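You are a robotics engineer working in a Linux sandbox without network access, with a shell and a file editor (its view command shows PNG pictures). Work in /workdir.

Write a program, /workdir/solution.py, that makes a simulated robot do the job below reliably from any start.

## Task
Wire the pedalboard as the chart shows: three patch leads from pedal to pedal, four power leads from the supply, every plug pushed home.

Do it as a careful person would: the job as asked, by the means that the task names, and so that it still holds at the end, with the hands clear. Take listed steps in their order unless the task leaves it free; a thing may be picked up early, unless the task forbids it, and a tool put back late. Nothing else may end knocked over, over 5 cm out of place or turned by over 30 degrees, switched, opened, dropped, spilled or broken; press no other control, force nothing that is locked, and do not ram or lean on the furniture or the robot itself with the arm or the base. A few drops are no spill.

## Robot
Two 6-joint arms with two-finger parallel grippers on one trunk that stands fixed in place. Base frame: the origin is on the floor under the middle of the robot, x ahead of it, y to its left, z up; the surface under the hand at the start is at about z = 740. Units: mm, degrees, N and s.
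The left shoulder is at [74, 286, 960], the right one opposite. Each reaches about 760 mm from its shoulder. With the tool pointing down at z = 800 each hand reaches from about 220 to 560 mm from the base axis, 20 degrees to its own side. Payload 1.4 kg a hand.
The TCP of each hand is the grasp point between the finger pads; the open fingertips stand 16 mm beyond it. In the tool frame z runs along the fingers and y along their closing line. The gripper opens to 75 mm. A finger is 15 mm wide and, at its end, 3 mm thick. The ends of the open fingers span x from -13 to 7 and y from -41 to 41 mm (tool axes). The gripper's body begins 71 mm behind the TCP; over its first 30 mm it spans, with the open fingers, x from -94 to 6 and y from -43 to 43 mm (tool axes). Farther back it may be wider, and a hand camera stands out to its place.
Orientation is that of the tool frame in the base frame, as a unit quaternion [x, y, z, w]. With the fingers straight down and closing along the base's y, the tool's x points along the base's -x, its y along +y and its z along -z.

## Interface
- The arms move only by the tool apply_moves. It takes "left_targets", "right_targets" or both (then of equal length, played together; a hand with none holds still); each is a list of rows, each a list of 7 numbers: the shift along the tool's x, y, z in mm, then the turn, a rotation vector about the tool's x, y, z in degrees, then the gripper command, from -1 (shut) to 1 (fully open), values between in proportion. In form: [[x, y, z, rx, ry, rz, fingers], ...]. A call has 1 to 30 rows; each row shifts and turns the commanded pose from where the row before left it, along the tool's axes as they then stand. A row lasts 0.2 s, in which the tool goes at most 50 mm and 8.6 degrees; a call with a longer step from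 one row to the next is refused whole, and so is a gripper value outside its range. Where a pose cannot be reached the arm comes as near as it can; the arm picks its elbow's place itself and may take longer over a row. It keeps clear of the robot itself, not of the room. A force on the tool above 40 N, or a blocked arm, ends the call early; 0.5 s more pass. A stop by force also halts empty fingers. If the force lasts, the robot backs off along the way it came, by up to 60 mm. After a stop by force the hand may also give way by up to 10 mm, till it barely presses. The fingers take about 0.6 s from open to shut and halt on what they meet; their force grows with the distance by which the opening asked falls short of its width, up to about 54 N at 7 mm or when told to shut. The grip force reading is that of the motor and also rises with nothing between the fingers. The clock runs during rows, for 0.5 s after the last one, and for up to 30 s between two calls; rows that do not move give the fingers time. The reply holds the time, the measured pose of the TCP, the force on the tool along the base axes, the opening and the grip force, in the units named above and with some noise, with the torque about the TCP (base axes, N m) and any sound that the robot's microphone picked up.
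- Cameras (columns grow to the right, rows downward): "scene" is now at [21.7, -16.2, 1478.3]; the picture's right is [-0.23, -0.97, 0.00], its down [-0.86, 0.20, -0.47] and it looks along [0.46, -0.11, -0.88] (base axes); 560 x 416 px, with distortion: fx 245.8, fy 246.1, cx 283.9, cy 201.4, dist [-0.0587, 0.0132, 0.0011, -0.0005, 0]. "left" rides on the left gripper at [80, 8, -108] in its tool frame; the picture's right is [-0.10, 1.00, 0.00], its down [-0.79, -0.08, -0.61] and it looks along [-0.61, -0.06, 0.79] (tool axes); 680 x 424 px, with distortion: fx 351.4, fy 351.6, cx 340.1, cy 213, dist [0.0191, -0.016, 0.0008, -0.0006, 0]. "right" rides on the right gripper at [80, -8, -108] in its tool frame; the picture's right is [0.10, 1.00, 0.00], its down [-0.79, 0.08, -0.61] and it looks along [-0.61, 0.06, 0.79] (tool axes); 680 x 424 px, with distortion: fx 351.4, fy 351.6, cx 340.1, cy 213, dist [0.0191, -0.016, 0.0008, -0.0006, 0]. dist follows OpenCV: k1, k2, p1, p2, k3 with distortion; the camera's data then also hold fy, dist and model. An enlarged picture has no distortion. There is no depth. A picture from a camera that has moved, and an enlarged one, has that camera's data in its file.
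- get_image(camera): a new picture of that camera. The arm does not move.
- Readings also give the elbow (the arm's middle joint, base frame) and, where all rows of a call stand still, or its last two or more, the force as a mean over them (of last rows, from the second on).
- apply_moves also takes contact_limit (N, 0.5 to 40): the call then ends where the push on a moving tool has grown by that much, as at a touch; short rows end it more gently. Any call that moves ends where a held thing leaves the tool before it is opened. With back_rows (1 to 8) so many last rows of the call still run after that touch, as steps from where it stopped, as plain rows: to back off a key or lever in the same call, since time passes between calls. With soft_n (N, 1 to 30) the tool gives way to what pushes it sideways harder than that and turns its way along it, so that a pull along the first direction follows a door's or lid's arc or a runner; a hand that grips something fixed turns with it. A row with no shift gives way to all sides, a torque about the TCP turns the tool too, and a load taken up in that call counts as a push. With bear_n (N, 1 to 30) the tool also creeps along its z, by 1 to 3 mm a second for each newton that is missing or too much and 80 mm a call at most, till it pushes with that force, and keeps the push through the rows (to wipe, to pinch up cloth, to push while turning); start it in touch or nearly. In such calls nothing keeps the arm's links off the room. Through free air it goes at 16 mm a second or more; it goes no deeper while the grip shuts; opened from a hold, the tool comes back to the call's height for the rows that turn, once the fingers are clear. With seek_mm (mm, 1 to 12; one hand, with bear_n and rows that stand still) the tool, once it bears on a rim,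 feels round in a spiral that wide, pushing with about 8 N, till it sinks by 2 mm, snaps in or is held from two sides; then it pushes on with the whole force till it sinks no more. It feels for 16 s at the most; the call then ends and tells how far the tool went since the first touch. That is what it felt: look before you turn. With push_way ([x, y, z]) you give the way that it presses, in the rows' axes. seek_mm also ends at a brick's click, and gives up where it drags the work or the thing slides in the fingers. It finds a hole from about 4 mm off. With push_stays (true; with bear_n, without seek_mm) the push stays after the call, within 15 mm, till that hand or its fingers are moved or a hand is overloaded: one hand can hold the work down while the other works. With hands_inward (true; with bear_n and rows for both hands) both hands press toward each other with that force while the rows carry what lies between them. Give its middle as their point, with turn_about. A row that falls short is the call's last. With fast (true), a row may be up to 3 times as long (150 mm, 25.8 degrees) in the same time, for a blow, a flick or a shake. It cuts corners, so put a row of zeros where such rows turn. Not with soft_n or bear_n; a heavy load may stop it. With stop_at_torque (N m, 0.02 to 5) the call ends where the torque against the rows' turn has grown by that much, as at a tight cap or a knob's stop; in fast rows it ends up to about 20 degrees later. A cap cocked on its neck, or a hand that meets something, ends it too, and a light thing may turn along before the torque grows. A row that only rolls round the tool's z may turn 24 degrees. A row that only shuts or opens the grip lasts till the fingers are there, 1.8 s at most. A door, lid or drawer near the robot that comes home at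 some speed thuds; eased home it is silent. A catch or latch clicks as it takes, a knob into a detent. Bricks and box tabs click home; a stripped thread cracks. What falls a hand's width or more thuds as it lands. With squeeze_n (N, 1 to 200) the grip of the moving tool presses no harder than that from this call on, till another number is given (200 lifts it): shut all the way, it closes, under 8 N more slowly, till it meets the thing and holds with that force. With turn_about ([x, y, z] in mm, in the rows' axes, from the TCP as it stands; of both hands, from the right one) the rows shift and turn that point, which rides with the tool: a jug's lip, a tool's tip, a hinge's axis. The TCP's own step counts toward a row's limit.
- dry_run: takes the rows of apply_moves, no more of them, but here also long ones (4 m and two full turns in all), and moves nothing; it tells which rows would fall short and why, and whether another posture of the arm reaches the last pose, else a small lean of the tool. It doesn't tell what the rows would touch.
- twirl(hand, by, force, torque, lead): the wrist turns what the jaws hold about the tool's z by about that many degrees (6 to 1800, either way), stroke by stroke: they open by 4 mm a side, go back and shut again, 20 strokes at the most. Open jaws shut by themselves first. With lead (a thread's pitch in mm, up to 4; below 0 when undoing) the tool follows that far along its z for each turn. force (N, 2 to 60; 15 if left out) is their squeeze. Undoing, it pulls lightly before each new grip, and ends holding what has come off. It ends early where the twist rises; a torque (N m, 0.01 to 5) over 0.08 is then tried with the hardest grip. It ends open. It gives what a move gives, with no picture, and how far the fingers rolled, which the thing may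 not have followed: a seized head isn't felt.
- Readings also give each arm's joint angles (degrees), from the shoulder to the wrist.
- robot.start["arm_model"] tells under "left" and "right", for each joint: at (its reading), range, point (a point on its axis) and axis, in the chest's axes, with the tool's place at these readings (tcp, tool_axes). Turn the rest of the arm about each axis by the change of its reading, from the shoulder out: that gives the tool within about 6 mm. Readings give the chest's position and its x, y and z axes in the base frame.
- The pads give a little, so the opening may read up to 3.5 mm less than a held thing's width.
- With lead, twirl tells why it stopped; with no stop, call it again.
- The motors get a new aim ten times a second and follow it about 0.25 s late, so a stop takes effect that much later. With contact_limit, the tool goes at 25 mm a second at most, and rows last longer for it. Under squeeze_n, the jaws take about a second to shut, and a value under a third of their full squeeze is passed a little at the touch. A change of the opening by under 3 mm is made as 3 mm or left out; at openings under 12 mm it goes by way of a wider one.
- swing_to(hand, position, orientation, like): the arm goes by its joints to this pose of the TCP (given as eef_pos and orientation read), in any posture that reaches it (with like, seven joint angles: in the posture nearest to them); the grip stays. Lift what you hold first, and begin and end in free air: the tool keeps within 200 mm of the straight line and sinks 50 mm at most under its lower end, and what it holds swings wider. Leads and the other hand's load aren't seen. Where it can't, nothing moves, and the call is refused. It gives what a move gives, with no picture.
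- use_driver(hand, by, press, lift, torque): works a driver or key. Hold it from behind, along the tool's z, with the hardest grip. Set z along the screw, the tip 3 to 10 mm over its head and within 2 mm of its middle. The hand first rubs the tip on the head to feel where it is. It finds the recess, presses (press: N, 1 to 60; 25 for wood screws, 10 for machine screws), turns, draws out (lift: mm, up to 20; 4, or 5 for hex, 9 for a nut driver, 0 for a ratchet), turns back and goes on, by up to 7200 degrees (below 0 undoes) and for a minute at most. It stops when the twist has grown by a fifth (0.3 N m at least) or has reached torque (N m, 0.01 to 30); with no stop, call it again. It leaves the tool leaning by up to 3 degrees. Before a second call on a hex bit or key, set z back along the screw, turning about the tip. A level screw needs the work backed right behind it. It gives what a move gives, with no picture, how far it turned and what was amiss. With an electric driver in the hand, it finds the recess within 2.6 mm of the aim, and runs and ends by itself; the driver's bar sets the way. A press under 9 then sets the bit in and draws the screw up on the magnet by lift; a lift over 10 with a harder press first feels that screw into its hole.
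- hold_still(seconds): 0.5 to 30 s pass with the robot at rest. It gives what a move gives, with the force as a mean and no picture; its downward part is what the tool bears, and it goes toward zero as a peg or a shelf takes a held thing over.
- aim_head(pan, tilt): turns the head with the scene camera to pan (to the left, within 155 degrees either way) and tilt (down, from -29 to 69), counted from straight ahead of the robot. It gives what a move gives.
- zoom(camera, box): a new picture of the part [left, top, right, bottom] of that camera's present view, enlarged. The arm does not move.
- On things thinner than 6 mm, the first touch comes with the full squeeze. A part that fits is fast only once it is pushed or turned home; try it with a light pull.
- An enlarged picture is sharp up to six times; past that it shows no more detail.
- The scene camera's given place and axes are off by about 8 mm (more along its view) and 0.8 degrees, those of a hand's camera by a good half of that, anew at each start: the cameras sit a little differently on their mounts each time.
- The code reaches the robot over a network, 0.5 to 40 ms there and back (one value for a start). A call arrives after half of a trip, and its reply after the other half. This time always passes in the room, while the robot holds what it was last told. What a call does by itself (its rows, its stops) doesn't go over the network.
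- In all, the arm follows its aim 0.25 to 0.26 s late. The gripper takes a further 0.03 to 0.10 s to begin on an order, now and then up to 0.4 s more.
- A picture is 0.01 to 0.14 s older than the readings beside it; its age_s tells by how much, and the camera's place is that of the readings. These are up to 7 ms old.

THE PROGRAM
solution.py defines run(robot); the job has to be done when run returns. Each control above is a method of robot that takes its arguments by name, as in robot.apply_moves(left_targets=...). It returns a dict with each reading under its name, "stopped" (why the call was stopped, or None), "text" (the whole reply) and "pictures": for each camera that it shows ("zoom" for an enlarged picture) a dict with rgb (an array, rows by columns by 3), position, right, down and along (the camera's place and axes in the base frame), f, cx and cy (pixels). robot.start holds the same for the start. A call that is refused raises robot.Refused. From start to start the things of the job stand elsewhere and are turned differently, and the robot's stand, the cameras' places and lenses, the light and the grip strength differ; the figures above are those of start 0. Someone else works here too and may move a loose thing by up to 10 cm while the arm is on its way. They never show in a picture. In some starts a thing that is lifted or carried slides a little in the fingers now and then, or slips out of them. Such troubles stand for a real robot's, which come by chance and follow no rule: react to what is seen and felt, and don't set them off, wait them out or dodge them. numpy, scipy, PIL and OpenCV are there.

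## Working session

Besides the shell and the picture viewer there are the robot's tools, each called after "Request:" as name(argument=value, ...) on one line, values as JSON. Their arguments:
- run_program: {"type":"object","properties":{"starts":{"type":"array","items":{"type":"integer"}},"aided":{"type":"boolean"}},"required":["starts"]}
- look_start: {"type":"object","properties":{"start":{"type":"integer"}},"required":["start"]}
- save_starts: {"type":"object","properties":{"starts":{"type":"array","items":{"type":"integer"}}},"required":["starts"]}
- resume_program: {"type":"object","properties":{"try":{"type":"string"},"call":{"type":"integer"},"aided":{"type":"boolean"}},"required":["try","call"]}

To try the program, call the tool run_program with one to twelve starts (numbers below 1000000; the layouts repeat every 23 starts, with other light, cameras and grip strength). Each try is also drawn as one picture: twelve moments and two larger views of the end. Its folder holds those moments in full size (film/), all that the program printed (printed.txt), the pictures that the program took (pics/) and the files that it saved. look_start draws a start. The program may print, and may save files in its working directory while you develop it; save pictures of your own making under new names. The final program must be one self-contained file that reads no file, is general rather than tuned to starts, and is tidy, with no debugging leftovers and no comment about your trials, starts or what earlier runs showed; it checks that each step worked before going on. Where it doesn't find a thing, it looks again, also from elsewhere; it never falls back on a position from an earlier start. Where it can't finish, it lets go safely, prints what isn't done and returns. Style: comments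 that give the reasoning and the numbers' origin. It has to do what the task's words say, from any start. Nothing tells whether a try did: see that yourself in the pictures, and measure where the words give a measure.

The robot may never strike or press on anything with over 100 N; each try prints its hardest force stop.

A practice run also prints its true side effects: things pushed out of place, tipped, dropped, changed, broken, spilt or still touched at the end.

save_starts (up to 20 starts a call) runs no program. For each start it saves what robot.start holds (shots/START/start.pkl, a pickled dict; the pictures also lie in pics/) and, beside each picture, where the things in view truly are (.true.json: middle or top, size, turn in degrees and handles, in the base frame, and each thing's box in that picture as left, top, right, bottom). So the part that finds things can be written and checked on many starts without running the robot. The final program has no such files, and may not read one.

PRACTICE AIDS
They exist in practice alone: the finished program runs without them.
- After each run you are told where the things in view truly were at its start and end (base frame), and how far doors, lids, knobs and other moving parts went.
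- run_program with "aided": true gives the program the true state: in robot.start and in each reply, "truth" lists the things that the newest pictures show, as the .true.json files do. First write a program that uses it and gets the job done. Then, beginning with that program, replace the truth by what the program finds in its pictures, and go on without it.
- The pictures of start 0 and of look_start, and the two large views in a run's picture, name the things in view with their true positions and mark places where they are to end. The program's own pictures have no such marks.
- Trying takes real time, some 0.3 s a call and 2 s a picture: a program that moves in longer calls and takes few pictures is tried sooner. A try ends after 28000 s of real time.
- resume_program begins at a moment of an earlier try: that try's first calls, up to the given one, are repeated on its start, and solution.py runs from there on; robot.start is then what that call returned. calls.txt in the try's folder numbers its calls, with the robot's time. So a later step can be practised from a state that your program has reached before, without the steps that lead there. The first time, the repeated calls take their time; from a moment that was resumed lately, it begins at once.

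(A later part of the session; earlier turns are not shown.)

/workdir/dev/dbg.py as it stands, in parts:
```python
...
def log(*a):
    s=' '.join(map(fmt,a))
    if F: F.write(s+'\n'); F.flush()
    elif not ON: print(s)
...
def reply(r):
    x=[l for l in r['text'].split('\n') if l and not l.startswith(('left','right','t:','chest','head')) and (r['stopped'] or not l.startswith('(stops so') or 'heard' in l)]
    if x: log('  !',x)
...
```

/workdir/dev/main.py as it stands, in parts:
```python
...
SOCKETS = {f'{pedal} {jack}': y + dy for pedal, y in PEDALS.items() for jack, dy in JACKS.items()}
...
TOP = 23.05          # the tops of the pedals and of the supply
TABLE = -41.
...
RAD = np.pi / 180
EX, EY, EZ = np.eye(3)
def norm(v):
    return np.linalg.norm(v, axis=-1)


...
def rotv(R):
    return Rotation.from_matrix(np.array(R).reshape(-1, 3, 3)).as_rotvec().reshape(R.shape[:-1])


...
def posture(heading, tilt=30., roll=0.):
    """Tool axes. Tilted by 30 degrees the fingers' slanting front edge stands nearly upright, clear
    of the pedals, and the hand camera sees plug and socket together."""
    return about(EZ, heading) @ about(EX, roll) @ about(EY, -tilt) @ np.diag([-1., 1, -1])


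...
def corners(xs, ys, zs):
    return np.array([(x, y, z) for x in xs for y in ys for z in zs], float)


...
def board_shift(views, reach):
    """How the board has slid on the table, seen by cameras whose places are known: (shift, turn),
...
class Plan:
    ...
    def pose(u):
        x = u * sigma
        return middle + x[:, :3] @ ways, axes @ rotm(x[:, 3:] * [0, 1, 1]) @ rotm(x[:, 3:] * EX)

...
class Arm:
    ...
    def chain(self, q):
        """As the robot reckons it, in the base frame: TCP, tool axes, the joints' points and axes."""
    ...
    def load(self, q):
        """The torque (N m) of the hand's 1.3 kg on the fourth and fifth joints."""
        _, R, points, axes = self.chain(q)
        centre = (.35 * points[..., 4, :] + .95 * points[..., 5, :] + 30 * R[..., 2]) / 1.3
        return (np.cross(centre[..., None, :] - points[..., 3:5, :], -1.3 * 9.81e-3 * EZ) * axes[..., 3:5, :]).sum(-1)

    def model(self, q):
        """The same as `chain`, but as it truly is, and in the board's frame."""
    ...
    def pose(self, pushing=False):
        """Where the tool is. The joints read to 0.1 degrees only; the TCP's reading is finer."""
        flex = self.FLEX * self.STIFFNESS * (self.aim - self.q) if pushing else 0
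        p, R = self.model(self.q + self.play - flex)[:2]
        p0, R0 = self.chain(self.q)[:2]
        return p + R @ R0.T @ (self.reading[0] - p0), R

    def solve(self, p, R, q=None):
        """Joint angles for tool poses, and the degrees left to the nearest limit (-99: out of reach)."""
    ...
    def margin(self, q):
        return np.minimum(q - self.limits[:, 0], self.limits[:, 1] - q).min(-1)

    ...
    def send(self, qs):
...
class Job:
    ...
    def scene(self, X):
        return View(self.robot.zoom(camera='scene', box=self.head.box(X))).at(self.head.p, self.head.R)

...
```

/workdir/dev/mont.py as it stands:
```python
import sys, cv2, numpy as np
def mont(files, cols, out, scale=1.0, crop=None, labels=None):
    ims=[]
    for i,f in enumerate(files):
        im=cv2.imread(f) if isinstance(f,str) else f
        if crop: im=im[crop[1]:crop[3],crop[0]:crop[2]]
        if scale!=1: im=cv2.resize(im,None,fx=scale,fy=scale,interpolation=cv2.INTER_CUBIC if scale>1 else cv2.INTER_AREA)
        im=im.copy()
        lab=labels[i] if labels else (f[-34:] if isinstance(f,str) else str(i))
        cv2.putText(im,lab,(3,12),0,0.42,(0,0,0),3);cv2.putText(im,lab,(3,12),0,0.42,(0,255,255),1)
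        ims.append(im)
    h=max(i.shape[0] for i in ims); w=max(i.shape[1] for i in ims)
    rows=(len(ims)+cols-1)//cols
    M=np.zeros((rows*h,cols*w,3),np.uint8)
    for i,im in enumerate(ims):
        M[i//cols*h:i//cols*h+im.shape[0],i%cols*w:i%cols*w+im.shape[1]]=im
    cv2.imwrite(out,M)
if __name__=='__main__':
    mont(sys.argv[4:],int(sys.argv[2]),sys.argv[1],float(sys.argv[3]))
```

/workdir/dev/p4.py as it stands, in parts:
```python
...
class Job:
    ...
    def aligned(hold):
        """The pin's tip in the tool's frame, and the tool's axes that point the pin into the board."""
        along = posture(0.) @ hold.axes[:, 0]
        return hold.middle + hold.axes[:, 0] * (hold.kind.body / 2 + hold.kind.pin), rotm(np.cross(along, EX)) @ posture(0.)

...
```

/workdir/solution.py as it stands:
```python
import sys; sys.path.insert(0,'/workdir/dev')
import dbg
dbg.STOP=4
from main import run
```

```bash
cd /workdir/runs/; grep -v "^ lead\|^   <" 025_start0/log.txt; echo; echo =========; grep -v "^   <" 025_start1/log.txt
```

```text
board 0.90 53
  look left 27 [-4.5 7.1 -3.3] [-0.1 -5.1 -3.7] res [-0.3 0.0 -0.5]
  look left 29 [2.1 4.9 -2.7] [0.3 0.1 -0.0] res [-0.1 0.0 -0.2]
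  look left 12 [-2.2 0.0 0.0] [0.4 0.0 -0.1] res [-0.3 -0.5 0.2]
  look left 23 [0.5 0.7 -0.3] [-0.0 -0.1 0.1] res [0.1 0.3 -0.3]
  look left 30 [-0.3 -0.4 0.6] [-0.1 0.1 0.0] res [-0.2 -0.2 0.3]
  tips left [-0.3 -2.4 -2.2 -2.9] [0.4 0.1 -0.6 -0.2] [-0.5 -1.7 5.9 -0.3 -0.2 0.1] [-1.7 -1.4 5.8 -0.4 -0.3 -0.1]
  look right 37 [-6.3 21.3 2.0] [-2.5 -0.4 1.6] res [-0.0 0.0 -0.0]
  look right 30 [-3.8 0.3 1.1] [0.2 0.7 0.1] res [0.1 0.0 0.2]
  look right 27 [0.3 -0.7 0.1] [-0.1 0.1 -0.1] res [0.1 -0.2 0.2]
  look right 11 [1.4 0.5 0.4] [-0.1 -0.1 -0.1] res [0.1 0.2 0.6]
  look right 22 [1.2 -0.5 0.2] [-0.1 -0.3 0.0] res [0.4 0.0 0.3]
  tips right [4.1 0.3 2.3 0.8] [0.7 -0.4 0.0 0.3] [-3.6 6.3 -2.1 -0.4 -0.3 -0.1] [-4.0 5.1 -1.0 -0.5 -0.4 -0.2]
== round 1 call 27 t 47.80 real 42.03
slid ([0.1 -0.1 0.0] -0.02)
 step 4.05 orange [-222.4 119.2] -101.58 left (0.00 0.00 2.50) PHASE IN (0 [-178.6 240.4 0.0] 133.58)
    or 4.20 orange [-179.1 299.3] 74.31 left (-8.00 0.00 0.00) DRIVE OUT (6 [-191.1 204.2 0.0] -134.34)
    or 4.81 orange [-179.1 299.3] 74.31 right (0.00 0.00 0.00) DRIVE OUT (6 [-191.1 204.2 0.0] -134.34)
  look left 9 [1.1 1.1 0.1] [0.0 -0.1 0.1] res [0.5 0.6 0.0]
  near (([-3.1 -7.7] 0.01 0.97))
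  hover [3.1 -1.2 0.1] z -0.93 [2.4 -0.9 0.2] 2.12
  down [0.6 -0.4 0.6] (-0.70 1.50 -0.90)
  grip 11.70 [-0.3 0.3 -0.2]
  hold [1.4 -0.4 0.2] [1.5 0.3 0.0] 2.10 at [10.7 -0.4 -12.7] 11.70
  look left 15 [-0.4 -0.2 -0.3] [-0.1 0.0 -0.0] res [-0.2 -0.1 -0.3]
  hold [-1.2 0.8 0.7] [-0.1 -0.1 -0.4] 2.07 at [9.5 0.5 -12.0] 11.70
  target [0.3 0.3 0.3] tilt [-0.0 0.7 0.4]
  pre 0 [-0.1 0.6 0.3]
  mark 46
    F 0 [-2.9 -0.4 -0.4] [0.1 0.1 0.0] [1.2 -0.7 -0.5]
    F 0 [1.5 0.6 -0.5] [0.2 0.3 0.2] [-1.0 1.2 -0.3]
    F 1 [5.4 -0.6 -0.2] [0.3 0.0 0.1] [0.5 -0.4 -2.3]
    F 1 [9.3 0.4 0.1] [0.3 -0.2 -0.0] [0.0 -0.4 -1.5]
    F 1 [11.4 0.4 -0.6] [0.3 -0.0 -0.0] [-2.6 1.7 0.0]
    F 1 [11.6 0.5 -1.0] [0.5 0.3 -0.1] [-3.7 0.4 0.9]
    F 2 [12.1 0.0 -0.8] [0.4 0.3 -0.1] [-3.3 1.0 0.9]
    F 3 [13.0 0.1 -0.4] [0.4 0.2 -0.2] [-1.0 -1.7 -1.1]
    F 4 [15.2 0.1 -0.4] [0.2 -0.0 -0.1] [-3.0 0.4 -1.6]
    F 4 [18.2 -0.0 -0.4] [0.1 -0.2 -0.1] [-4.6 0.4 -1.0]
    F 4 [18.9 -0.0 -0.3] [0.3 -0.0 -0.2] [-6.1 1.6 0.2]
    F 6 [19.7 -0.1 -0.6] [0.4 0.2 -0.2] [-8.2 1.3 -0.9]
    F 8 [20.5 -0.4 -0.9] [0.2 0.3 -0.3] [-9.2 0.7 1.6]
    F 10 [21.8 -0.8 -0.7] [0.1 0.3 -0.3] [-9.7 0.2 -0.7]
    F 10 [22.0 -0.8 -0.7] [0.1 0.3 -0.3] [-11.8 1.2 1.5]
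    F 12 [23.4 -1.2 -0.7] [-0.0 0.3 -0.3] [-13.5 -0.6 0.7]
    F 12 [25.6 -0.9 -0.9] [-0.0 0.2 -0.3] [-12.7 0.1 -0.4]
    F 12 [27.5 -0.8 -0.7] [0.1 0.3 -0.2] [-12.8 -0.6 -1.7]
  ! (heard: snap)
    F 12 [30.0 -0.5 -0.8] [-0.1 0.2 -0.1] [-13.1 0.3 -0.4]
    F 12 [31.3 -0.6 -0.3] [0.1 0.4 -0.1] [-9.4 -2.4 0.4]
    F 0 [31.6 1.8 -0.3] [0.6 -0.1 -0.0] [1.4 -0.4 1.6]
  pushed PHASE IN True 31.34 31.59
  look left 23 [-0.6 -0.5 0.0] [-0.0 0.1 -0.2] res [-0.5 -0.3 -0.0]
  seat PHASE IN [0.7 0.8 0.2] [0.9 0.8 0.0] [1.5 0.5 0.3] 2.11
== round 2 call 71 t 98.50 real 127.49
slid ([0.1 -0.1 0.0] -0.02)
 step 2.43 orange [-178.9 230.4] 147.34 right (0.00 0.00 2.50) DRIVE OUT 
  no marks right 0
  near ()
== round 3 call 80 t 121.60 real 145.57
slid ([0.1 -0.1 0.0] -0.02)
 step 6.43 orange [-179.0 230.5] 147.33 right (0.00 0.00 2.50) DRIVE OUT 
    or 11.11 orange [-179.0 230.5] 147.33 left (180.00 0.00 2.50) None ([-131.0 288.2 -23.8] -60.00)
    or 13.11 orange [-179.0 230.5] 147.33 right (0.00 0.00 2.50) None ([-124.5 276.9 -23.8] 120.00)
  no marks right 0
  near ()
== round 4 call 89 t 145.00 real 163.45
slid ([0.1 -0.1 0.0] -0.02)
 step 10.36 orange [-178.9 230.4] 147.36 right (0.00 0.00 2.50) DRIVE OUT 
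    or 13.04 orange [-178.9 230.4] 147.36 left (180.00 0.00 2.50) None ([-131.0 288.2 -23.8] -60.00)
    or 17.04 orange [-178.9 230.4] 147.36 right (0.00 0.00 2.50) None ([-124.5 276.9 -23.8] 120.00)
  no marks right 0
  near ()
== round 5 call 98 t 168.10 real 181.28
END calls 98 t 168.10 real 181.28 cpu 13.83

=========
board 0.91 53
  look left 33 [2.1 -12.6 4.7] [0.6 1.1 3.0] res [0.1 -0.0 0.0]
  look left 24 [-0.1 1.4 -1.0] [-0.3 0.2 -0.1] res [-0.1 0.0 -0.3]
  look left 27 [0.1 2.3 0.0] [0.1 -0.1 -0.1] res [-0.1 0.3 -0.2]
  look left 10 [2.6 -0.2 -0.4] [0.3 -0.0 0.2] res [0.1 -0.3 0.5]
  look left 21 [1.4 -0.8 0.2] [-0.1 -0.3 -0.1] res [0.4 -0.2 0.1]
  tips left [3.5 -2.8 2.2 -3.6] [0.6 -0.2 -0.2 -0.1] [-2.8 -1.1 -2.4 0.0 -0.2 -0.1] [-3.7 -2.3 -3.0 0.1 -0.2 -0.5]
  look right 32 [-5.5 -2.9 -2.8] [-0.8 -0.1 -2.7] res [-0.0 -0.0 -0.0]
  look right 23 [1.1 -2.5 0.7] [0.5 0.9 0.0] res [0.4 0.0 0.8]
  look right 28 [1.2 -1.7 0.2] [-0.1 0.1 -0.0] res [0.2 -0.3 0.2]
  look right 9 [1.1 -0.3 0.1] [-0.2 -0.1 -0.0] res [0.2 0.0 0.4]
  look right 19 [0.8 0.3 -0.8] [-0.2 -0.4 0.0] res [0.2 0.2 -0.4]
  tips right [4.4 1.1 2.6 1.5] [0.9 -0.4 -0.1 0.2] [0.2 0.1 2.0 -0.2 -0.5 0.1] [0.1 -1.1 3.1 -0.3 -0.5 -0.1]
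== round 1 call 27 t 51.60 real 44.12
slid ([0.2 -0.1 0.0] -0.00)
 lead orange None 2 (([-151.0 327.0] 82 1.16) ([-175.0 143.0] -98 1.13))
 lead orange None 2 (([-198.0 -173.0] -102 1.18) ([-156.0 7.0] 76 1.16))
 lead blue None 2 (([-236.0 152.0] 84 1.18) ([-272.0 -185.0] -96 1.16))
 lead white None 2 (([-76.0 121.0] -103 1.19) ([-24.0 333.0] 75 1.18))
 lead white None 3 (([-135.0 -61.0] 89 1.20) ([-134.0 -279.0] -90 1.19))
 lead black None 3 (([-53.0 53.0] 82 1.09) ([-91.0 -249.0] -97 1.03))
 lead black None 6 (([-110.0 16.0] -95 1.03) ([-71.0 319.0] 84 0.92))
 step 1.61 orange [-151.4 326.9] 81.64 left (0.00 0.00 0.00) DRIVE OUT (0 [-171.9 178.6 0.0] -94.81)
    or 2.70 orange [-197.6 -173.5] -102.20 left (0.00 0.00 0.00) DRIVE OUT (0 [-146.7 95.3 0.0] 237.09)
    or 6.75 blue [-271.6 -185.4] -96.14 left (0.00 0.00 0.00) DELAY IN (1 [-233.0 100.0 0.0] 109.08)
  no marks left 0
  near (([1.7 8.8] 0.81 1.15))
  hover [2.8 -0.2 0.9] z -0.10 [-0.2 0.6 0.9] 2.06
  down [0.2 -0.1 -0.2] (-0.80 -0.20 4.50)
  grip 11.80 [-0.0 0.7 0.1]
  hold [1.0 -0.3 -0.3] [-0.4 -0.6 -0.0] 2.17 at [10.0 -0.3 -11.1] 11.80
  look left 12 [-0.6 -0.5 0.2] [-0.2 0.0 -0.1] res [-0.3 -0.3 0.1]
  hold [-1.9 0.0 -0.4] [0.2 0.1 0.0] 2.22 at [8.1 -0.3 -11.5] 11.80
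  target [0.3 0.7 -0.1] tilt [-0.0 -0.2 -0.0]
  pre 0 [0.0 -0.0 0.7]
  mark 48
    F 0 [-3.2 -0.1 -1.0] [-0.0 0.3 -0.1] [-0.5 0.4 -1.8]
    F 0 [3.2 -0.2 -1.7] [0.0 0.5 0.0] [-0.5 -0.9 1.6]
    F 1 [7.5 -0.1 -0.1] [0.3 0.1 0.1] [2.5 0.0 -3.1]
    F 1 [11.1 0.2 -0.4] [0.4 0.2 0.2] [-2.2 0.9 -1.3]
    F 1 [11.8 0.9 -0.7] [0.4 0.5 0.0] [-3.5 -0.2 0.3]
    F 2 [12.6 0.9 -0.5] [0.3 0.4 0.0] [-2.7 -0.7 1.1]
    F 3 [12.6 1.2 -0.5] [0.3 0.5 0.0] [-4.4 1.0 1.1]
    F 4 [12.5 1.2 -0.5] [0.3 0.5 0.1] [-5.0 0.3 -1.3]
    F 6 [12.6 1.1 -0.5] [0.3 0.5 0.1] [-5.0 -1.0 -2.6]
    F 8 [19.2 1.1 0.7] [0.1 -0.8 0.4] [-7.7 1.3 -3.9]
    F 8 [20.3 1.7 0.0] [0.5 0.0 0.3] [-10.8 -0.3 1.0]
    F 8 [20.4 1.9 -0.0] [0.5 0.3 0.3] [-10.3 -1.3 1.2]
    F 10 [21.0 1.5 -0.2] [0.6 0.5 0.2] [-11.6 -0.9 3.0]
    F 12 [21.5 1.9 -0.1] [0.7 0.4 0.3] [-13.7 0.6 0.0]
  ! (stops so far: 1 stopped in row 2 (left hand): the arm was blocked; the commanded pose is now the measured one)
  ! (stops so far: 1)
  ! (stops so far: 1)
  ! (stops so far: 1)
  ! (stops so far: 1)
  ! (stops so far: 1)
  ! (stops so far: 1)
== round 2 call 68 t 102.00 real 121.52
slid ([0.2 -0.1 0.0] 0.00)
 lead orange None 2 (([-239.0 97.0] -123 1.13) ([-113.0 233.0] 36 1.11))
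 lead blue None 2 (([-238.0 152.0] 81 1.18) ([-272.0 -185.0] -96 1.15))
 lead white None 2 (([-76.0 121.0] -103 1.19) ([-24.0 333.0] 75 1.18))
 lead white None 3 (([-135.0 -61.0] 89 1.20) ([-134.0 -279.0] -90 1.19))
 lead black None 3 (([-53.0 53.0] 82 1.09) ([-91.0 -249.0] -96 1.03))
 lead black None 12 (([-110.0 16.0] -95 1.02) ([-71.0 319.0] 81 0.95))
 step 6.58 orange [-113.3 233.0] 36.22 right (0.00 0.00 2.50) REVERB IN (2 [-145.9 -94.8 0.0] -239.82)
    or 8.25 blue [-237.8 152.3] 80.95 right (0.00 0.00 2.50) PHASE OUT (0 [-254.6 -128.1 0.0] -122.71)
    or 8.25 blue [-271.6 -185.4] -96.10 left (0.00 0.00 0.00) DELAY IN (0 [-241.4 127.0 0.0] 82.07)
  ! (stops so far: 1)
  ! (stops so far: 1)
  look right 8 [1.1 -0.1 -1.5] [-0.5 0.1 0.0] res [0.2 0.4 0.3]
  near (([2.8 3.7] 2.18 1.14))
  hover [-3.0 1.2 1.7] z 0.69 [0.0 0.8 2.2] 1.93
  ! (stops so far: 1)
  ! (stops so far: 1)
  ! (stops so far: 1)
  ! (stops so far: 1)
  ! (stops so far: 1)
  down [-0.0 -0.5 1.2] (-0.90 -0.40 -0.60)
  ! (stops so far: 1)
  grip 11.80 [1.2 0.9 -1.2]
  ! (stops so far: 1)
  hold [-1.0 -1.3 0.9] [-0.3 0.2 0.7] 2.06 at [6.8 -1.3 -11.1] 11.80
  ! (stops so far: 1)
  ! (stops so far: 1)
  look right 11 [-0.3 0.9 0.1] [0.1 0.0 -0.1] res [-0.2 0.6 0.0]
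  hold [1.5 0.8 -0.6] [-0.2 -1.1 0.3] 2.19 at [8.3 -0.5 -11.7] 11.80
  target [0.2 -0.5 -0.0] tilt [0.0 0.0 -1.0]
  ! (stops so far: 1)
  ! (stops so far: 1)
  ! (stops so far: 1)
  ! (stops so far: 1)
  ! (stops so far: 1)
  ! (stops so far: 1)
  pre 0 [-0.3 -0.4 1.2]
  mark 92
    F 0 [-2.9 0.4 -1.6] [0.0 0.4 -0.0] [0.4 0.3 0.3]
  ! (stops so far: 1)
    F 0 [2.3 -1.6 -4.5] [-0.1 0.5 -0.1] [-1.0 0.2 0.0]
  ! (stops so far: 1)
    F 1 [2.5 -1.0 -3.6] [-0.1 0.8 -0.1] [-3.4 -0.2 0.0]
  ! (stops so far: 1)
    F 2 [2.5 -1.0 -3.5] [-0.1 0.9 -0.1] [-2.9 -0.6 -0.5]
  ! (stops so far: 1)
    F 3 [2.3 -1.2 -3.3] [-0.1 0.8 -0.1] [-3.9 0.1 0.5]
  ! (stops so far: 1)
    F 4 [2.3 -1.7 -3.5] [-0.1 0.9 -0.1] [-5.4 -0.8 0.0]
  ! (stops so far: 1)
    F 6 [2.4 -1.5 -3.6] [-0.1 0.9 -0.1] [-6.8 -1.2 0.3]
  ! (stops so far: 1)
    F 0 [0.4 -2.2 -5.8] [-0.1 0.8 -0.2] [2.4 1.1 -0.8]
  pushed REVERB IN False 2.38 0.44
  ! (stops so far: 1)
  ! (stops so far: 1)
  look right 11 [-0.1 0.6 0.0] [0.0 0.0 -0.0] res [-0.1 0.5 0.0]
  hold [0.1 0.2 -0.1] [-0.3 -0.1 -0.0] 2.17 at [8.4 -0.3 -11.8] 11.80
  target [0.1 -0.4 0.0] tilt [0.0 0.1 -1.0]
  ! (stops so far: 1)
  ! (stops so far: 1)
  ! (stops so far: 1)
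  ! (stops so far: 1)
  ! (stops so far: 1)
  ! (stops so far: 1)
  pre 1 [0.5 1.1 0.9]
  mark 109
    F 0 [-3.6 -1.1 -1.0] [0.0 0.1 -0.1] [0.0 0.5 0.0]
  ! (stops so far: 1)
    F 0 [1.5 -0.1 -3.5] [-0.0 0.5 -0.0] [-0.9 0.3 0.5]
  ! (stops so far: 1)
    F 1 [4.9 0.5 -0.6] [-0.1 0.1 -0.1] [-0.1 -0.2 0.3]
  ! (stops so far: 1)
    F 1 [9.6 0.8 -0.1] [-0.2 -0.0 0.0] [-2.4 -1.9 -0.9]
  ! (stops so far: 1)
    F 1 [12.4 0.1 -0.2] [-0.2 0.2 0.0] [-2.7 -0.3 -1.6]
  ! (stops so far: 1)
    F 1 [13.1 0.2 -0.3] [-0.4 0.7 0.1] [-4.2 0.2 1.8]
  ! (stops so far: 1)
    F 2 [13.7 -0.2 -0.3] [-0.2 0.8 0.1] [-5.4 -0.3 0.6]
  ! (stops so far: 1)
    F 3 [14.5 -0.0 -0.4] [0.0 0.5 0.1] [-4.4 0.0 3.3]
  ! (stops so far: 1)
    F 4 [15.0 -0.1 -0.3] [0.0 0.5 0.1] [-5.3 0.1 0.9]
  ! (stops so far: 1)
    F 6 [20.6 0.3 -0.1] [0.1 -0.2 0.1] [-6.5 -1.2 -1.4]
  ! (stops so far: 1)
    F 6 [20.7 0.1 -0.2] [-0.0 0.6 0.1] [-9.4 -1.3 1.1]
  ! (stops so far: 1)
    F 8 [20.7 -0.3 -0.3] [-0.1 0.9 0.2] [-10.5 -1.6 2.8]
  ! (stops so far: 1)
    F 10 [20.6 -0.3 -0.1] [-0.1 0.9 0.1] [-11.6 -0.4 -0.8]
  ! (stops so far: 2 stopped in row 2 (right hand): the arm was blocked; the commanded pose is now the measured one)
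  ! (stops so far: 2)
  ! (heard: thud, thud stops so far: 2)
  ! (stops so far: 2)
  ! (stops so far: 2)
  ! (stops so far: 2)
  ! (stops so far: 2)
== round 3 call 128 t 170.40 real 240.39
slid ([-0.2 -0.0 0.0] -0.08)
 lead white None 2 (([-76.0 121.0] -103 1.19) ([-24.0 333.0] 75 1.18))
 lead white None 9 (([-134.0 -281.0] -89 1.18) ([-135.0 -62.0] 89 1.18))
 lead black None 3 (([-53.0 53.0] 82 1.09) ([-90.0 -249.0] -94 1.03))
 lead black None 5 (([-110.0 16.0] -95 1.02) ([-71.0 319.0] 82 0.95))
 step 15.20 black [-53.2 52.8] 81.71 right (0.00 0.00 0.00) None ([-76.4 42.9 -23.8] 81.71)
    or 15.20 black [-53.2 52.8] 81.71 left (180.00 0.00 0.00) None ([-74.6 55.7 -23.8] -98.29)
    or 15.22 black [-110.2 16.3] -94.81 left (0.00 0.00 0.00) None ([-124.2 56.2 -23.8] -94.81)
  ! (stops so far: 2)
  look right 9 [0.4 -0.9 -0.2] [0.1 -0.2 0.2] res [0.2 -0.5 -0.3]
  near (([1.5 3.8] 4.51 0.91))
  hover [-1.0 -0.4 0.9] z 1.42 [0.0 -1.6 1.1] 2.64
  ! (stops so far: 2)
  ! (stops so far: 2)
  ! (stops so far: 2)
  ! (stops so far: 2)
  ! (stops so far: 2)
  down [-2.3 5.8 -1.4] (0.30 0.70 0.00)
  ! (stops so far: 2)
  grip 9.10 [1.9 -4.9 1.1]
  ! (stops so far: 2)
  ! (stops so far: 2)
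  ! (stops so far: 2)
  ! (stops so far: 2)
  ! (stops so far: 2)
  ! (stops so far: 2)
== round 4 call 145 t 198.20 real 286.74
slid ([-0.2 -0.0 0.0] -0.08)
 lead white None 2 (([-76.0 121.0] -103 1.19) ([-24.0 333.0] 75 1.18))
 lead white None 9 (([-135.0 -62.0] 89 1.19) ([-134.0 -281.0] -89 1.18))
 lead black None 4 (([-69.0 50.0] 81 1.04) ([-90.0 -249.0] -94 1.00))
 lead black None 5 (([-110.0 16.0] -95 1.04) ([-71.0 319.0] 84 0.95))
 step 15.22 black [-110.3 16.3] -95.27 left (0.00 0.00 0.00) None ([-124.1 56.2 -23.8] -95.27)
    or 15.22 black [-110.3 16.3] -95.27 right (180.00 0.00 0.00) None ([-125.3 43.3 -23.8] 84.73)
    or 15.27 white [-133.6 -280.8] -89.06 right (0.00 0.00 0.00) None ([-100.2 -290.0 -23.8] -89.06)
  ! (stops so far: 2)
  look left 16 [0.7 0.3 0.1] [0.3 -0.4 0.2] res [-0.1 0.1 -0.1]
  near (([-0.3 -2.9] -3.42 0.94))
  hover [-1.2 -0.3 1.1] z 1.57 [0.2 -1.0 -2.0] 2.55
  ! (stops so far: 2)
  ! (stops so far: 2)
  ! (stops so far: 2)
  ! (stops so far: 2)
  ! (stops so far: 2)
  down [1.1 -6.6 -0.7] (0.80 0.20 1.60)
  ! (stops so far: 2)
  grip 9.10 [-1.4 4.9 0.6]
  ! (stops so far: 2)
  ! (stops so far: 2)
  ! (stops so far: 2)
  ! (stops so far: 2)
  ! (stops so far: 2)
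  ! (stops so far: 2)
== round 5 call 162 t 224.60 real 327.82
END calls 162 t 224.60 real 327.82 cpu 20.67
```

View /workdir/runs/025_start1/film.png

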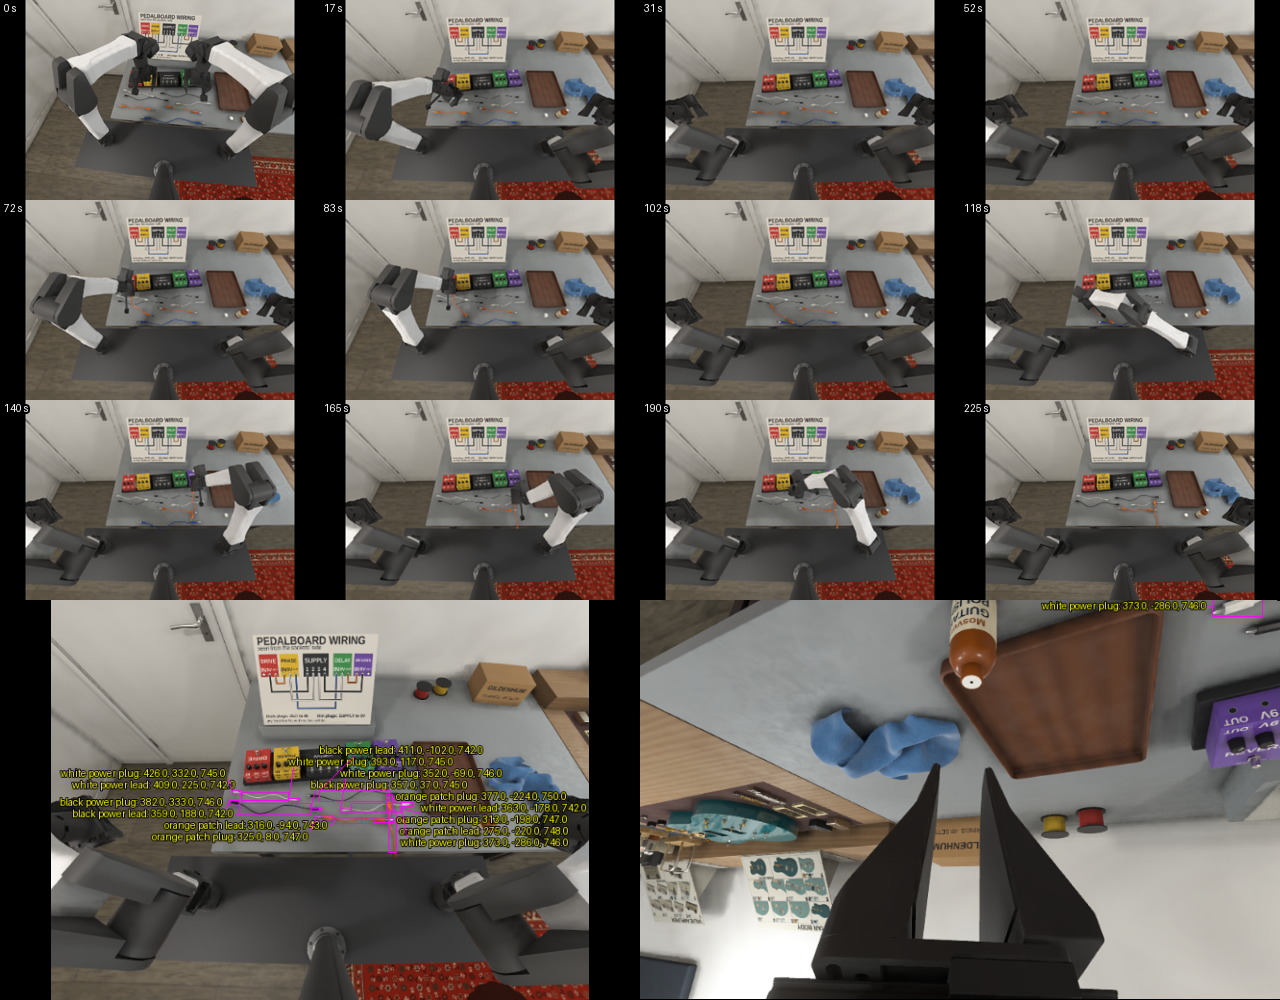

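```bash
cd /workdir; sed -n '46,66p;108,124p' runs/025_start1/calls.txt | tr '\n' ';'; echo; cat > dev/t9.py <<'E'
from off import *
for f,dep,Fs in (('025_start0/mk046',22,(12,)),('025_start1/mk048',21.5,(10,12,14)),('025_start1/mk109',20.6,(8,10,12))):
    job,c,(arm,hold,mouth,socket)=pickle.load(open('/workdir/runs/'+f+'.pkl','rb'))
    tip,R=job.aligned(hold)
    here=arm.solve(mouth+dep*EX-R@tip,R,arm.q)[0]
    for F in Fs:
        goal=arm.solve(mouth+(dep+4)*EX-R@tip,R,arm.q)[0]
        points,axes=arm.model(goal)[2:]
        t=np.cross(axes,mouth+5*EX-points)@[F,0,0]/1000
        q=goal+t*(1/arm.STIFFNESS+arm.FLEX)
        h=here+t*arm.FLEX
        (p0,p1),(R0,R1)=arm.chain(np.array([h,q]))[:2]
        print(f,F,'lag',norm(p1-p0).round(),p1-p0,(norm(rotv(R0.T@R1))/RAD).round(1),'dq',q-h,'q',q,arm.margin(q).round())
E
python3 dev/t9.py; grep -l "blocked" runs/*/printed.txt
```

```text
46 76.1 s apply_moves;47 77.0 s apply_moves;48 77.9 s apply_moves;49 78.8 s apply_moves;50 79.8 s apply_moves;51 80.7 s apply_moves;52 81.6 s apply_moves;53 82.5 s apply_moves;54 83.5 s apply_moves;55 84.4 s apply_moves;56 85.3 s apply_moves;57 86.2 s apply_moves;58 87.1 s apply_moves;59 88.1 s apply_moves;60 89.0 s apply_moves;61 89.9 s apply_moves;62 91.3 s apply_moves;63 92.6 s apply_moves;64 94.4 s apply_moves;65 95.5 s apply_moves;66 96.6 s apply_moves;108 146.4 s apply_moves;109 147.3 s apply_moves;110 148.3 s apply_moves;111 149.2 s apply_moves;112 150.1 s apply_moves;113 151.0 s apply_moves;114 151.9 s apply_moves;115 152.9 s apply_moves;116 153.8 s apply_moves;117 154.7 s apply_moves;118 155.7 s apply_moves;119 156.6 s apply_moves;120 157.5 s apply_moves;121 158.4 s apply_moves;122 159.8 s apply_moves;123 161.2 s apply_moves;124 162.9 s apply_moves;
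025_start0/mk046 12 lag 97.0 [83.  -1.9 50.6] 19.3 dq [ -2.6  -0.6  -3.7 -13.3   6.4  -0.3] q [ 30.4  43.9  84.7  11.7 113.5  37.1] 65.0
025_start1/mk048 10 lag 90.0 [73.7 -2.6 51. ] 17.4 dq [ -1.1  -0.6  -3.8 -12.6   3.2  -0.2] q [ 15.3  21.9 123.3 -13.1 104.2  16.3] 52.0
025_start1/mk048 12 lag 107.0 [86.  -2.4 63.6] 20.8 dq [ -1.3  -0.8  -4.3 -15.2   3.9  -0.2] q [ 15.2  21.6 122.7 -15.8 104.9  16.3] 52.0
025_start1/mk048 14 lag 124.0 [97.6 -2.1 76.8] 24.3 dq [ -1.5  -1.1  -4.9 -17.8   4.5  -0.2] q [ 15.   21.4 122.2 -18.6 105.7  16.3] 53.0
025_start1/mk109 8 lag 76.0 [62.6  8.3 42.5] 14.4 dq [ -0.4  -0.4  -3.4 -10.5   1.   -0.1] q [ 12.9  28.8 113.1  -7.6  94.5   5. ] 62.0
025_start1/mk109 10 lag 94.0 [75.9  9.8 55.4] 18.0 dq [ -0.5  -0.6  -4.  -13.3   1.2  -0.1] q [ 12.8  28.5 112.5 -10.5  94.8   5.1] 62.0
025_start1/mk109 12 lag 113.0 [88.4 11.2 69.1] 21.6 dq [ -0.6  -0.9  -4.6 -16.    1.5  -0. ] q [ 12.7  28.3 111.9 -13.3  95.    5.1] 63.0
runs/011_start0/printed.txt
runs/012_start0/printed.txt
runs/013_start0/printed.txt
runs/014_start0/printed.txt
runs/015_start0/printed.txt
runs/016_start0/printed.txt
runs/018_start0/printed.txt
runs/024_start0/printed.txt
runs/025_start1/printed.txt
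```

```bash
cd /workdir; cat > dev/x1.py <<'E'
import dbg
from main import *
def setup(robot,f):
    job,arm,hold,mouth,socket=dbg.load(robot,'/workdir/runs/'+f+'.pkl')
    tip,R=job.aligned(hold)
    def aim(depth,force,down=0):
        goal = arm.solve(mouth + depth * EX - R @ tip, R, arm.q)[0]
        points, axes = arm.model(goal)[2:]
        torques = np.cross(axes, mouth + 5 * EX - points) @ [force,0,-down] / 1000
        return goal + torques * (1 / arm.STIFFNESS + arm.FLEX)
    def reached(tag):
        p, Q = arm.pose(pushing=True)
        lag=norm(arm.commanded[0]-arm.reading[0]), norm(rotv(arm.commanded[1].T@arm.reading[1]))/RAD
        dbg.log(tag, p + Q @ tip - mouth, rotv(Q @ R.T) / RAD, np.array(arm.reply[arm.name+'_force']),'lag',lag,'t',arm.reply['t'])
        return (p + Q @ tip - mouth)[0]
    return job,arm,hold,mouth,socket,aim,reached
def run(robot):
    job,arm,hold,mouth,socket,aim,reached=setup(robot,'025_start1/mk048')
    arm.send([aim(3,0)]*2); d=reached(0)
    for F in (2,2,4,6,8,8,10,12,14,16,18,20,22,24,26,28):
        try: arm.send([aim(d+4,F)])
        except Miss as e: dbg.log(e); break
        d=reached(F)
        if F>=16: dbg.log('   slid',board_shift([job.scene(corners((-20,100),(-300,100),(TABLE,TOP)))],12))
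        if 'snap' in arm.reply['text']: break
E
printf "import sys; sys.path.insert(0,'/workdir/dev')\nfrom x1 import run\n" > solution.py
```

```text
(no output)
```

Request:
resume_program(try="025_start1", call=48)

```text
start 1: the program ran to its end; ended at 86 s after 10 calls; force stops 0; side effects: pb patch a a is still touched; picture: runs/026_start1/film.png
truly, at the start (base frame, mm): orange patch lead middle [296.0, 222.0, 743.0]; orange patch plug middle [300.0, 325.0, 746.0], turned -161.0 degrees; orange patch plug middle [292.0, 119.0, 746.0], turned -161.0 degrees; orange patch lead middle [312.0, -95.0, 743.0]; orange patch plug middle [326.0, 8.0, 746.0], turned -167.0 degrees; orange patch plug middle [299.0, -197.0, 746.0], turned -167.0 degrees; blue patch lead middle [229.0, -35.0, 743.0]; blue patch plug middle [231.0, 144.0, 746.0], turned -163.0 degrees; blue patch plug middle [227.0, -215.0, 746.0], turned -162.0 degrees; black power lead middle [373.0, 163.0, 742.0]; black power plug middle [381.0, 314.0, 745.0], turned -173.0 degrees; black power plug middle [369.0, 10.0, 745.0], turned -172.0 degrees; white power lead middle [362.0, -177.0, 742.0]; white power plug middle [352.0, -68.0, 745.0], turned -161.0 degrees; white power plug middle [373.0, -285.0, 745.0], turned -163.0 degrees; white power lead middle [409.0, 225.0, 742.0]
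truly, at the end (base frame, mm): orange patch lead middle [355.0, 185.0, 764.0]; orange patch plug middle [448.0, 214.0, 781.0], turned 60.0 degrees; orange patch plug middle [278.0, 120.0, 747.0], turned -178.0 degrees; orange patch lead middle [312.0, -95.0, 743.0]; orange patch plug middle [326.0, 8.0, 746.0], turned -167.0 degrees; orange patch plug middle [299.0, -197.0, 746.0], turned -167.0 degrees; blue patch lead middle [229.0, -35.0, 743.0]; blue patch plug middle [231.0, 144.0, 746.0], turned -163.0 degrees; blue patch plug middle [227.0, -215.0, 746.0], turned -162.0 degrees; black power lead middle [373.0, 163.0, 742.0]; black power plug middle [381.0, 314.0, 745.0], turned -173.0 degrees; black power plug middle [369.0, 10.0, 745.0], turned -172.0 degrees; white power lead middle [362.0, -177.0, 742.0]; white power plug middle [352.0, -68.0, 745.0], turned -161.0 degrees; white power plug middle [373.0, -285.0, 745.0], turned -163.0 degrees; white power lead middle [409.0, 225.0, 742.0]
```

```bash
cd /workdir/runs; cat $(ls -d */ | tail -1)/log.txt
```

```text
0 [2.4 -1.7 0.6] [-0.1 -0.1 0.0] [-0.2 -0.2 -0.5] lag (1.30 0.12) t 78.80
2 [5.7 0.3 0.0] [0.0 -0.1 0.3] [-0.8 1.4 -2.7] lag (17.69 3.44) t 79.60
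2 [10.5 0.5 0.0] [0.1 -0.1 0.4] [-3.6 0.2 -2.8] lag (16.55 3.43) t 80.30
4 [12.9 1.1 -0.2] [0.3 0.0 0.3] [-6.6 -0.8 -1.6] lag (35.85 7.06) t 81.00
6 [14.9 1.3 0.2] [0.1 -0.1 0.3] [-4.3 -2.1 -1.9] lag (53.37 10.31) t 81.80
8 [19.3 1.6 0.1] [0.0 -0.4 0.4] [-11.3 -0.2 -1.9] lag (69.02 13.44) t 82.70
8 [20.2 1.5 0.0] [0.2 0.1 0.3] [-9.9 0.5 -0.7] lag (71.64 14.06) t 83.40
10 [20.3 2.1 0.3] [0.3 0.4 0.3] [-13.2 0.9 -2.8] lag (89.31 17.70) t 84.10
12 [21.2 2.0 -0.2] [0.3 0.3 0.3] [-11.5 -0.9 3.4] lag (106.09 21.21) t 84.80
  ! (stops so far: 1 stopped in row 1 (left hand): the arm was blocked; the commanded pose is now the measured one)
stopped in row 1 (left hand): the arm was blocked; the commanded pose is now the measured one
```

```bash
cd /workdir; cat > dev/t9.py <<'E'
from off import *
job,c=pickle.load(open('/workdir/runs/024_start0/ck193.pkl','rb'))
for a,s,dep,Fs in ((0,'PHASE IN',21,(22,24)),(1,'DRIVE OUT',14,(34,)),(1,'REVERB IN',12,(28,30)),(1,'PHASE OUT',19.5,(32,))):
    arm=job.arms[a]; mouth=SOCKETS[s]*EY; R=posture(0.); tip=np.array([9+44,0,-12])@R
    here=arm.solve(mouth+dep*EX-R@tip,R)[0]
    for F in Fs:
        goal=arm.solve(mouth+(dep+4)*EX-R@tip,R)[0]
        points,axes=arm.model(goal)[2:]
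        t=np.cross(axes,mouth+5*EX-points)@[F,0,-F/2]/1000
        q=goal+t*(1/arm.STIFFNESS+arm.FLEX)
        h=here+t*arm.FLEX
        (p0,p1),(R0,R1)=arm.chain(np.array([h,q]))[:2]
        print(s,F,'lag',norm(p1-p0).round(),p1-p0,(norm(rotv(R0.T@R1))/RAD).round(1),'dq',q-h,'q',q)
E
python3 dev/t9.py; for r in 016 017 018; do echo == $r; tail -22 runs/${r}_start0/printed.txt | cut -c1-230; done
```

```text
PHASE IN 22 lag 109.0 [101.6  17.8  36.4] 23.1 dq [ -4.5   2.2  -3.4 -18.6   9.2  -0.3] q [ 28.6  46.1  86.6   4.5 117.   36.7]
PHASE IN 24 lag 119.0 [109.4  20.6  41.2] 25.2 dq [ -4.9   2.4  -3.6 -20.4  10.   -0.3] q [ 28.2  46.2  86.4   2.7 117.9  36.7]
DRIVE OUT 34 lag 165.0 [152.  -59.5  22.6] 32.3 dq [ -9.2   5.1  -2.7 -24.8  17.1  -0.3] q [ 37.4  66.3  51.3  16.1 126.1  45.4]
REVERB IN 28 lag 155.0 [125.9   4.9  90.8] 32.4 dq [  1.2   1.8  -5.8 -28.2  -2.6   0.1] q [ -5.2  30.4 109.  -22.7  80.1  -2.4]
REVERB IN 30 lag 166.0 [132.4   5.7  99.7] 34.7 dq [  1.2   1.9  -6.2 -30.2  -2.8   0.1] q [ -5.1  30.5 108.7 -24.8  79.9  -2.4]
PHASE OUT 32 lag 154.0 [139.4 -25.8  59.8] 33.2 dq [ -6.3   3.4  -4.1 -27.6  13.   -0.3] q [ 30.5  48.2  81.4  -4.7 117.6  35.9]
== 016
 home 2 [-0.2  0.6 -0.1]
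tip [ -2.2 -15.1  -1.6] rot [-0.1  0.1 -0. ] F [ 0.4  0.5 -0.8] dq [-0.3 -0.1 -0.2 -0.3 -0.4 -0.3] tq [ 0.1  0.2  0.  -0.2 -0.3  0.1] lag 3.0 []
1 tip [  0.4 -13.9  -0.5] rot [ 0.2 -0.7 -0. ] F [-2.4 -1.   0. ] dq [-0.2 -0.1 -0.4 -0.5  0.1 -0.1] tq [-0.   0.3  0.7  3.3  0.  -0.2] lag 7.0 []
2 tip [  2.  -15.5  -0.7] rot [-0.2 -0.4 -0.1] F [-4.5 -1.3 -0.2] dq [-0.3 -0.2 -0.7 -2.2  0.2 -0.1] tq [ 0.2  0.6  1.3  6.  -0.4 -0.3] lag 16.0 []
4 tip [  3.  -15.4  -0.3] rot [-0.3 -0.5 -0.1] F [-5.3 -1.6 -2.2] dq [-0.6 -0.3 -1.6 -4.5  0.7 -0.1] tq [ 0.2  1.4  2.   8.6 -0.8 -0.5] lag 34.0 []
7 tip [  5.7 -15.7  -0.2] rot [-0.2 -0.8 -0.3] F [-8.6 -1.   0.2] dq [-0.7 -0.8 -2.4 -8.   1.6 -0.1] tq [ 0.7  0.9  2.2 11.  -1.9  0.1] lag 59.0 []
9 tip [  7.6 -15.8   0.3] rot [-0.3 -1.  -0.2] F [-12.5  -1.8  -0.5] dq [ -1.1  -0.8  -3.3 -10.3   2.   -0.1] tq [ 0.9  1.6  3.4 16.4 -2.6 -0.2] lag 77.0 []
13 9 2.5 tip [  9.5 -16.1   0.1] rot [-0.1 -1.  -0.2] F [-5.   0.3 -0.6] dq [-0.6 -0.8 -2.  -6.5  1.4  0. ] tq [ 0.7  0.8  1.4  6.6 -1.9 -0. ] lag 50.0 ['heard: snap']
   T 54 [('plug', [-12.0, -15.0, 1.0], 88), ('plug', [-120.8, -163.6, -35.0], 90)]
16 10 3.2 tip [ 10.9 -15.9   0.2] rot [-0.1 -1.3 -0.2] F [-2.   0.5 -2.2] dq [-0.6 -0.8 -2.1 -6.1  1.2  0. ] tq [ 0.4  1.   1.   4.1 -1.3 -0.2] lag 49.0 []
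   T 59 [('plug', [-11.0, -15.1, 0.0], 88), ('plug', [-119.7, -162.7, -35.0], 90)]
20 12 3.5 tip [ 10.8 -16.1   0. ] rot [-0.2 -1.3 -0.1] F [-4.1  0.6 -2.4] dq [-0.6 -0.8 -2.1 -6.1  1.3  0.1] tq [ 0.7  1.3  1.5  6.5 -2.1 -0.1] lag 49.0 []
   T 64 [('plug', [-11.0, -15.1, 0.0], 88), ('plug', [-119.7, -162.7, -35.0], 90)]
 stop: stopped in row 10 (right hand): the arm was blocked; the commanded pose is now the measured one
25 15 2.6 tip [  9.1 -15.8  -1.4] rot [-0. -1.  0.] F [-0.2 -0.3 -3.1] dq [0. 0. 0. 0. 0. 0.] tq [-0.1  1.1  0.8  2.5  0.  -0.3] lag 0.0 ['stops so far: 1', 'stopped in row 10 (right hand): the arm was blocked; the commanded pose 
   T 69 [('plug', [-11.0, -15.1, 0.0], 88), ('plug', [-119.7, -162.7, -35.0], 90)]
== 017
no board None
Traceback (most recent call last):
  File "solution.py", line 24, in run
    a.width=26; a.go((a.pose()[0]*[1,1,0]+[0,0,110],a.pose()[1]),(T+[0,0,120],R),(T+[0,0,40],R),still=2); pics('hover',P)
                                                                                                          ~~~~^^^^^^^^^^^
  File "solution.py", line 21, in pics
    z=a.look(box,learn=False); data.append((name,tag,v,z,a.pose(),truth(),a.opening)); print(name,tag,truth())
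  File "/workdir/dev/arm.py", line 55, in look
    r=s.robot.get_image(camera=s.name) if box is None else s.robot.zoom(camera=s.name,box=[float(b) for b in box])
                                                           ~~~~~~~~~~~~^^^^^^^^^^^^^^^^^^^^^^^^^^^^^^^^^^^^^^^^^^^
  File "/workdir/dev/rec.py", line 8, in f
    r=getattr(s.r,n)(**k); s.n+=1
Refused: -225.98007004428143 is not a number from 0 to 424
== 018
7 tip [  20.8 -169.     1.6] rot [-0.1  0.4  0. ] F [-9.6 -1.3  2.3] dq [ -0.   -0.1  -2.5 -10.4  -0.2   0.1] [] ([-15.9, -168.0, 0.0], 89)
8 tip [  21.2 -168.3    1.8] rot [-0.1  0.4  0.1] F [-12.9  -0.6   0.7] dq [ -0.1  -0.3  -2.7 -11.9  -0.2   0. ] [] ([-14.9, -168.1, 0.0], 89)
8 tip [  21.2 -168.1    1.7] rot [-0.1  0.4  0.1] F [-10.5  -0.4   2.4] dq [ -0.   -0.2  -2.8 -11.9  -0.2   0. ] [] ([-14.9, -168.1, 0.0], 89)
9 tip [  21.5 -168.2    1.7] rot [-0.1  0.5  0.1] F [-12.5  -1.1   1.3] dq [ -0.   -0.5  -3.  -13.3  -0.2   0. ] [] ([-14.9, -168.1, 0.0], 89)
9 tip [  21.6 -168.1    1.6] rot [-0.1  0.5  0.1] F [-13.4  -0.4   1.8] dq [ -0.   -0.4  -3.1 -13.2  -0.2   0. ] [] ([-14.9, -168.1, 0.0], 89)
10 tip [  22.  -168.1    1.9] rot [-0.1  0.3  0.1] F [-12.9  -1.3   3.4] dq [ -0.   -0.5  -3.3 -14.5  -0.3   0. ] [] ([-14.9, -168.1, 0.0], 89)
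10 tip [  22.3 -168.3    1.7] rot [-0.1  0.3  0.1] F [-13.3  -1.3   3.1] dq [ -0.1  -0.5  -3.4 -14.6  -0.3   0. ] [] ([-14.9, -168.1, 0.0], 89)
11 tip [  22.8 -168.     1.7] rot [-0.1  0.4  0.1] F [-15.1  -1.3   2.4] dq [ -0.1  -0.6  -3.6 -16.   -0.3   0. ] [] ([-14.9, -168.1, 0.0], 89)
11 tip [  22.8 -167.7    1.7] rot [-0.1  0.4  0. ] F [-16.   -0.8   2.2] dq [ -0.1  -0.6  -3.8 -16.   -0.4   0. ] [] ([-14.9, -168.1, 0.0], 89)
12 tip [  23.1 -167.8    2.2] rot [-0.   0.3  0.1] F [-16.6  -0.7   2.4] dq [  0.   -0.7  -4.  -17.4  -0.2   0.1] [] ([-14.9, -168.1, 0.0], 89)
12 tip [  23.1 -167.3    2.2] rot [-0.1  0.3  0.1] F [-17.1  -0.6   2.6] dq [  0.   -0.6  -4.1 -17.3  -0.3   0.1] [] ([-14.9, -168.1, 0.0], 89)
14 tip [  23.3 -167.9    1.6] rot [-0.1  1.  -0. ] F [-13.1  -1.    3. ] dq [ -0.1  -0.8  -2.6 -15.7  -0.4  -0.1] [] ([-13.9, -168.1, 1.0], 89)
14 tip [  23.1 -168.3    1.8] rot [-0.1  0.9 -0. ] F [-10.   -0.3   1.2] dq [ -0.1  -0.7  -2.6 -15.6  -0.4   0. ] [] ([-13.9, -168.1, 1.0], 89)
16 tip [  23.3 -168.2    1.7] rot [-0.1  1.   0.1] F [-9.6 -0.9  0.9] dq [  0.   -0.8  -2.6 -15.7  -0.3   0.1] [] ([-13.9, -168.1, 1.0], 89)
16 tip [  23.5 -168.7    1.7] rot [-0.1  1.   0. ] F [-8.7  0.1  3.4] dq [ -0.1  -0.7  -2.6 -15.8  -0.4   0. ] [] ([-13.9, -168.1, 1.0], 89)
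 stop: stopped in row 10 (right hand): the arm was blocked; the commanded pose is now the measured one
18 tip [  26.3 -168.8   -0.1] rot [-0.3  0.4 -0. ] F [ 0.4  0.3 -0.4] dq [0. 0. 0. 0. 0. 0.] ['stops so far: 1', 'stopped in row 10 (right hand): the arm was blocked; the commanded pose is now the measured one'] ([-7.8, -167.4, 0.
6 tip [  25.9 -168.   -12.4] rot [-0.  17.2  0.1] F [-16.8  -0.4   0.5] dq [ -0.2 -12.8  24.1 -39.5  -0.6   0. ] ['stops so far: 1'] ([-7.8, -167.4, 0.0], 89)
3 tip [  25.3 -167.7  -12.5] rot [-0.1 17.2  0.2] F [-11.1  -0.7  -0.5] dq [ -0.3 -12.4  25.1 -35.5  -0.5   0. ] ['stops so far: 1'] ([-7.8, -167.4, 0.0], 89)
0 tip [  24.2 -168.3  -12.3] rot [-0.3 17.   0.1] F [ 3.2 -0.7  1.8] dq [ -0.4 -11.7  25.2 -30.7  -0.7   0. ] ['stops so far: 1'] ([-7.8, -167.4, 0.0], 89)
0 tip [  24.2 -168.5  -12.2] rot [-0.3 16.7  0.1] F [ 1.3 -0.4  0.7] dq [ -0.4 -11.6  24.9 -30.2  -0.7   0. ] ['stops so far: 1'] ([-7.8, -167.4, 0.0], 90)
 look right 18 inn [ 0.5 -0.3 -0.3] [-0.01  0.12 -0.08] res [ 0.3 -0.2 -0.1] [-0.02  0.11 -0.08]
```

```bash
cd /workdir; cat > dev/x2.py <<'E'
from x1 import *
def run(robot):
    job,arm,hold,mouth,socket,aim,reached=setup(robot,'025_start1/mk048')
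    arm.send([aim(3,0)]*2); d=reached(0)
    for F in (2,2,4,6,8,8,10):
        arm.send([aim(d+4,F)]); d=reached(F)
    def trial(name,Fs,n=1,down=0,ahead=3):
        nonlocal d
        dbg.log('---',name)
        for F in Fs:
            try: arm.send([aim(d+ahead,F,down*F)]*n)
            except Miss as e: dbg.log('BLOCK at',F); return
            d=reached(F)
        arm.send([aim(d,F) for F in (8,4,0)])
    trial('small steps',np.arange(10.5,17,.5))
    trial('one jump',(16,))
    trial('one jump 13',(13,13,13))
    trial('still rows',(6,11,12,12,13,13,14,14,15,15),6)
    trial('down .25',(8,12,14,16,17,18,19,20),1,.25)
    dbg.log('   slid',board_shift([job.scene(corners((-20,100),(-300,100),(TABLE,TOP)))],12))
E
printf "import sys; sys.path.insert(0,'/workdir/dev')\nfrom x2 import run\n" > solution.py
```

```text
(no output)
```

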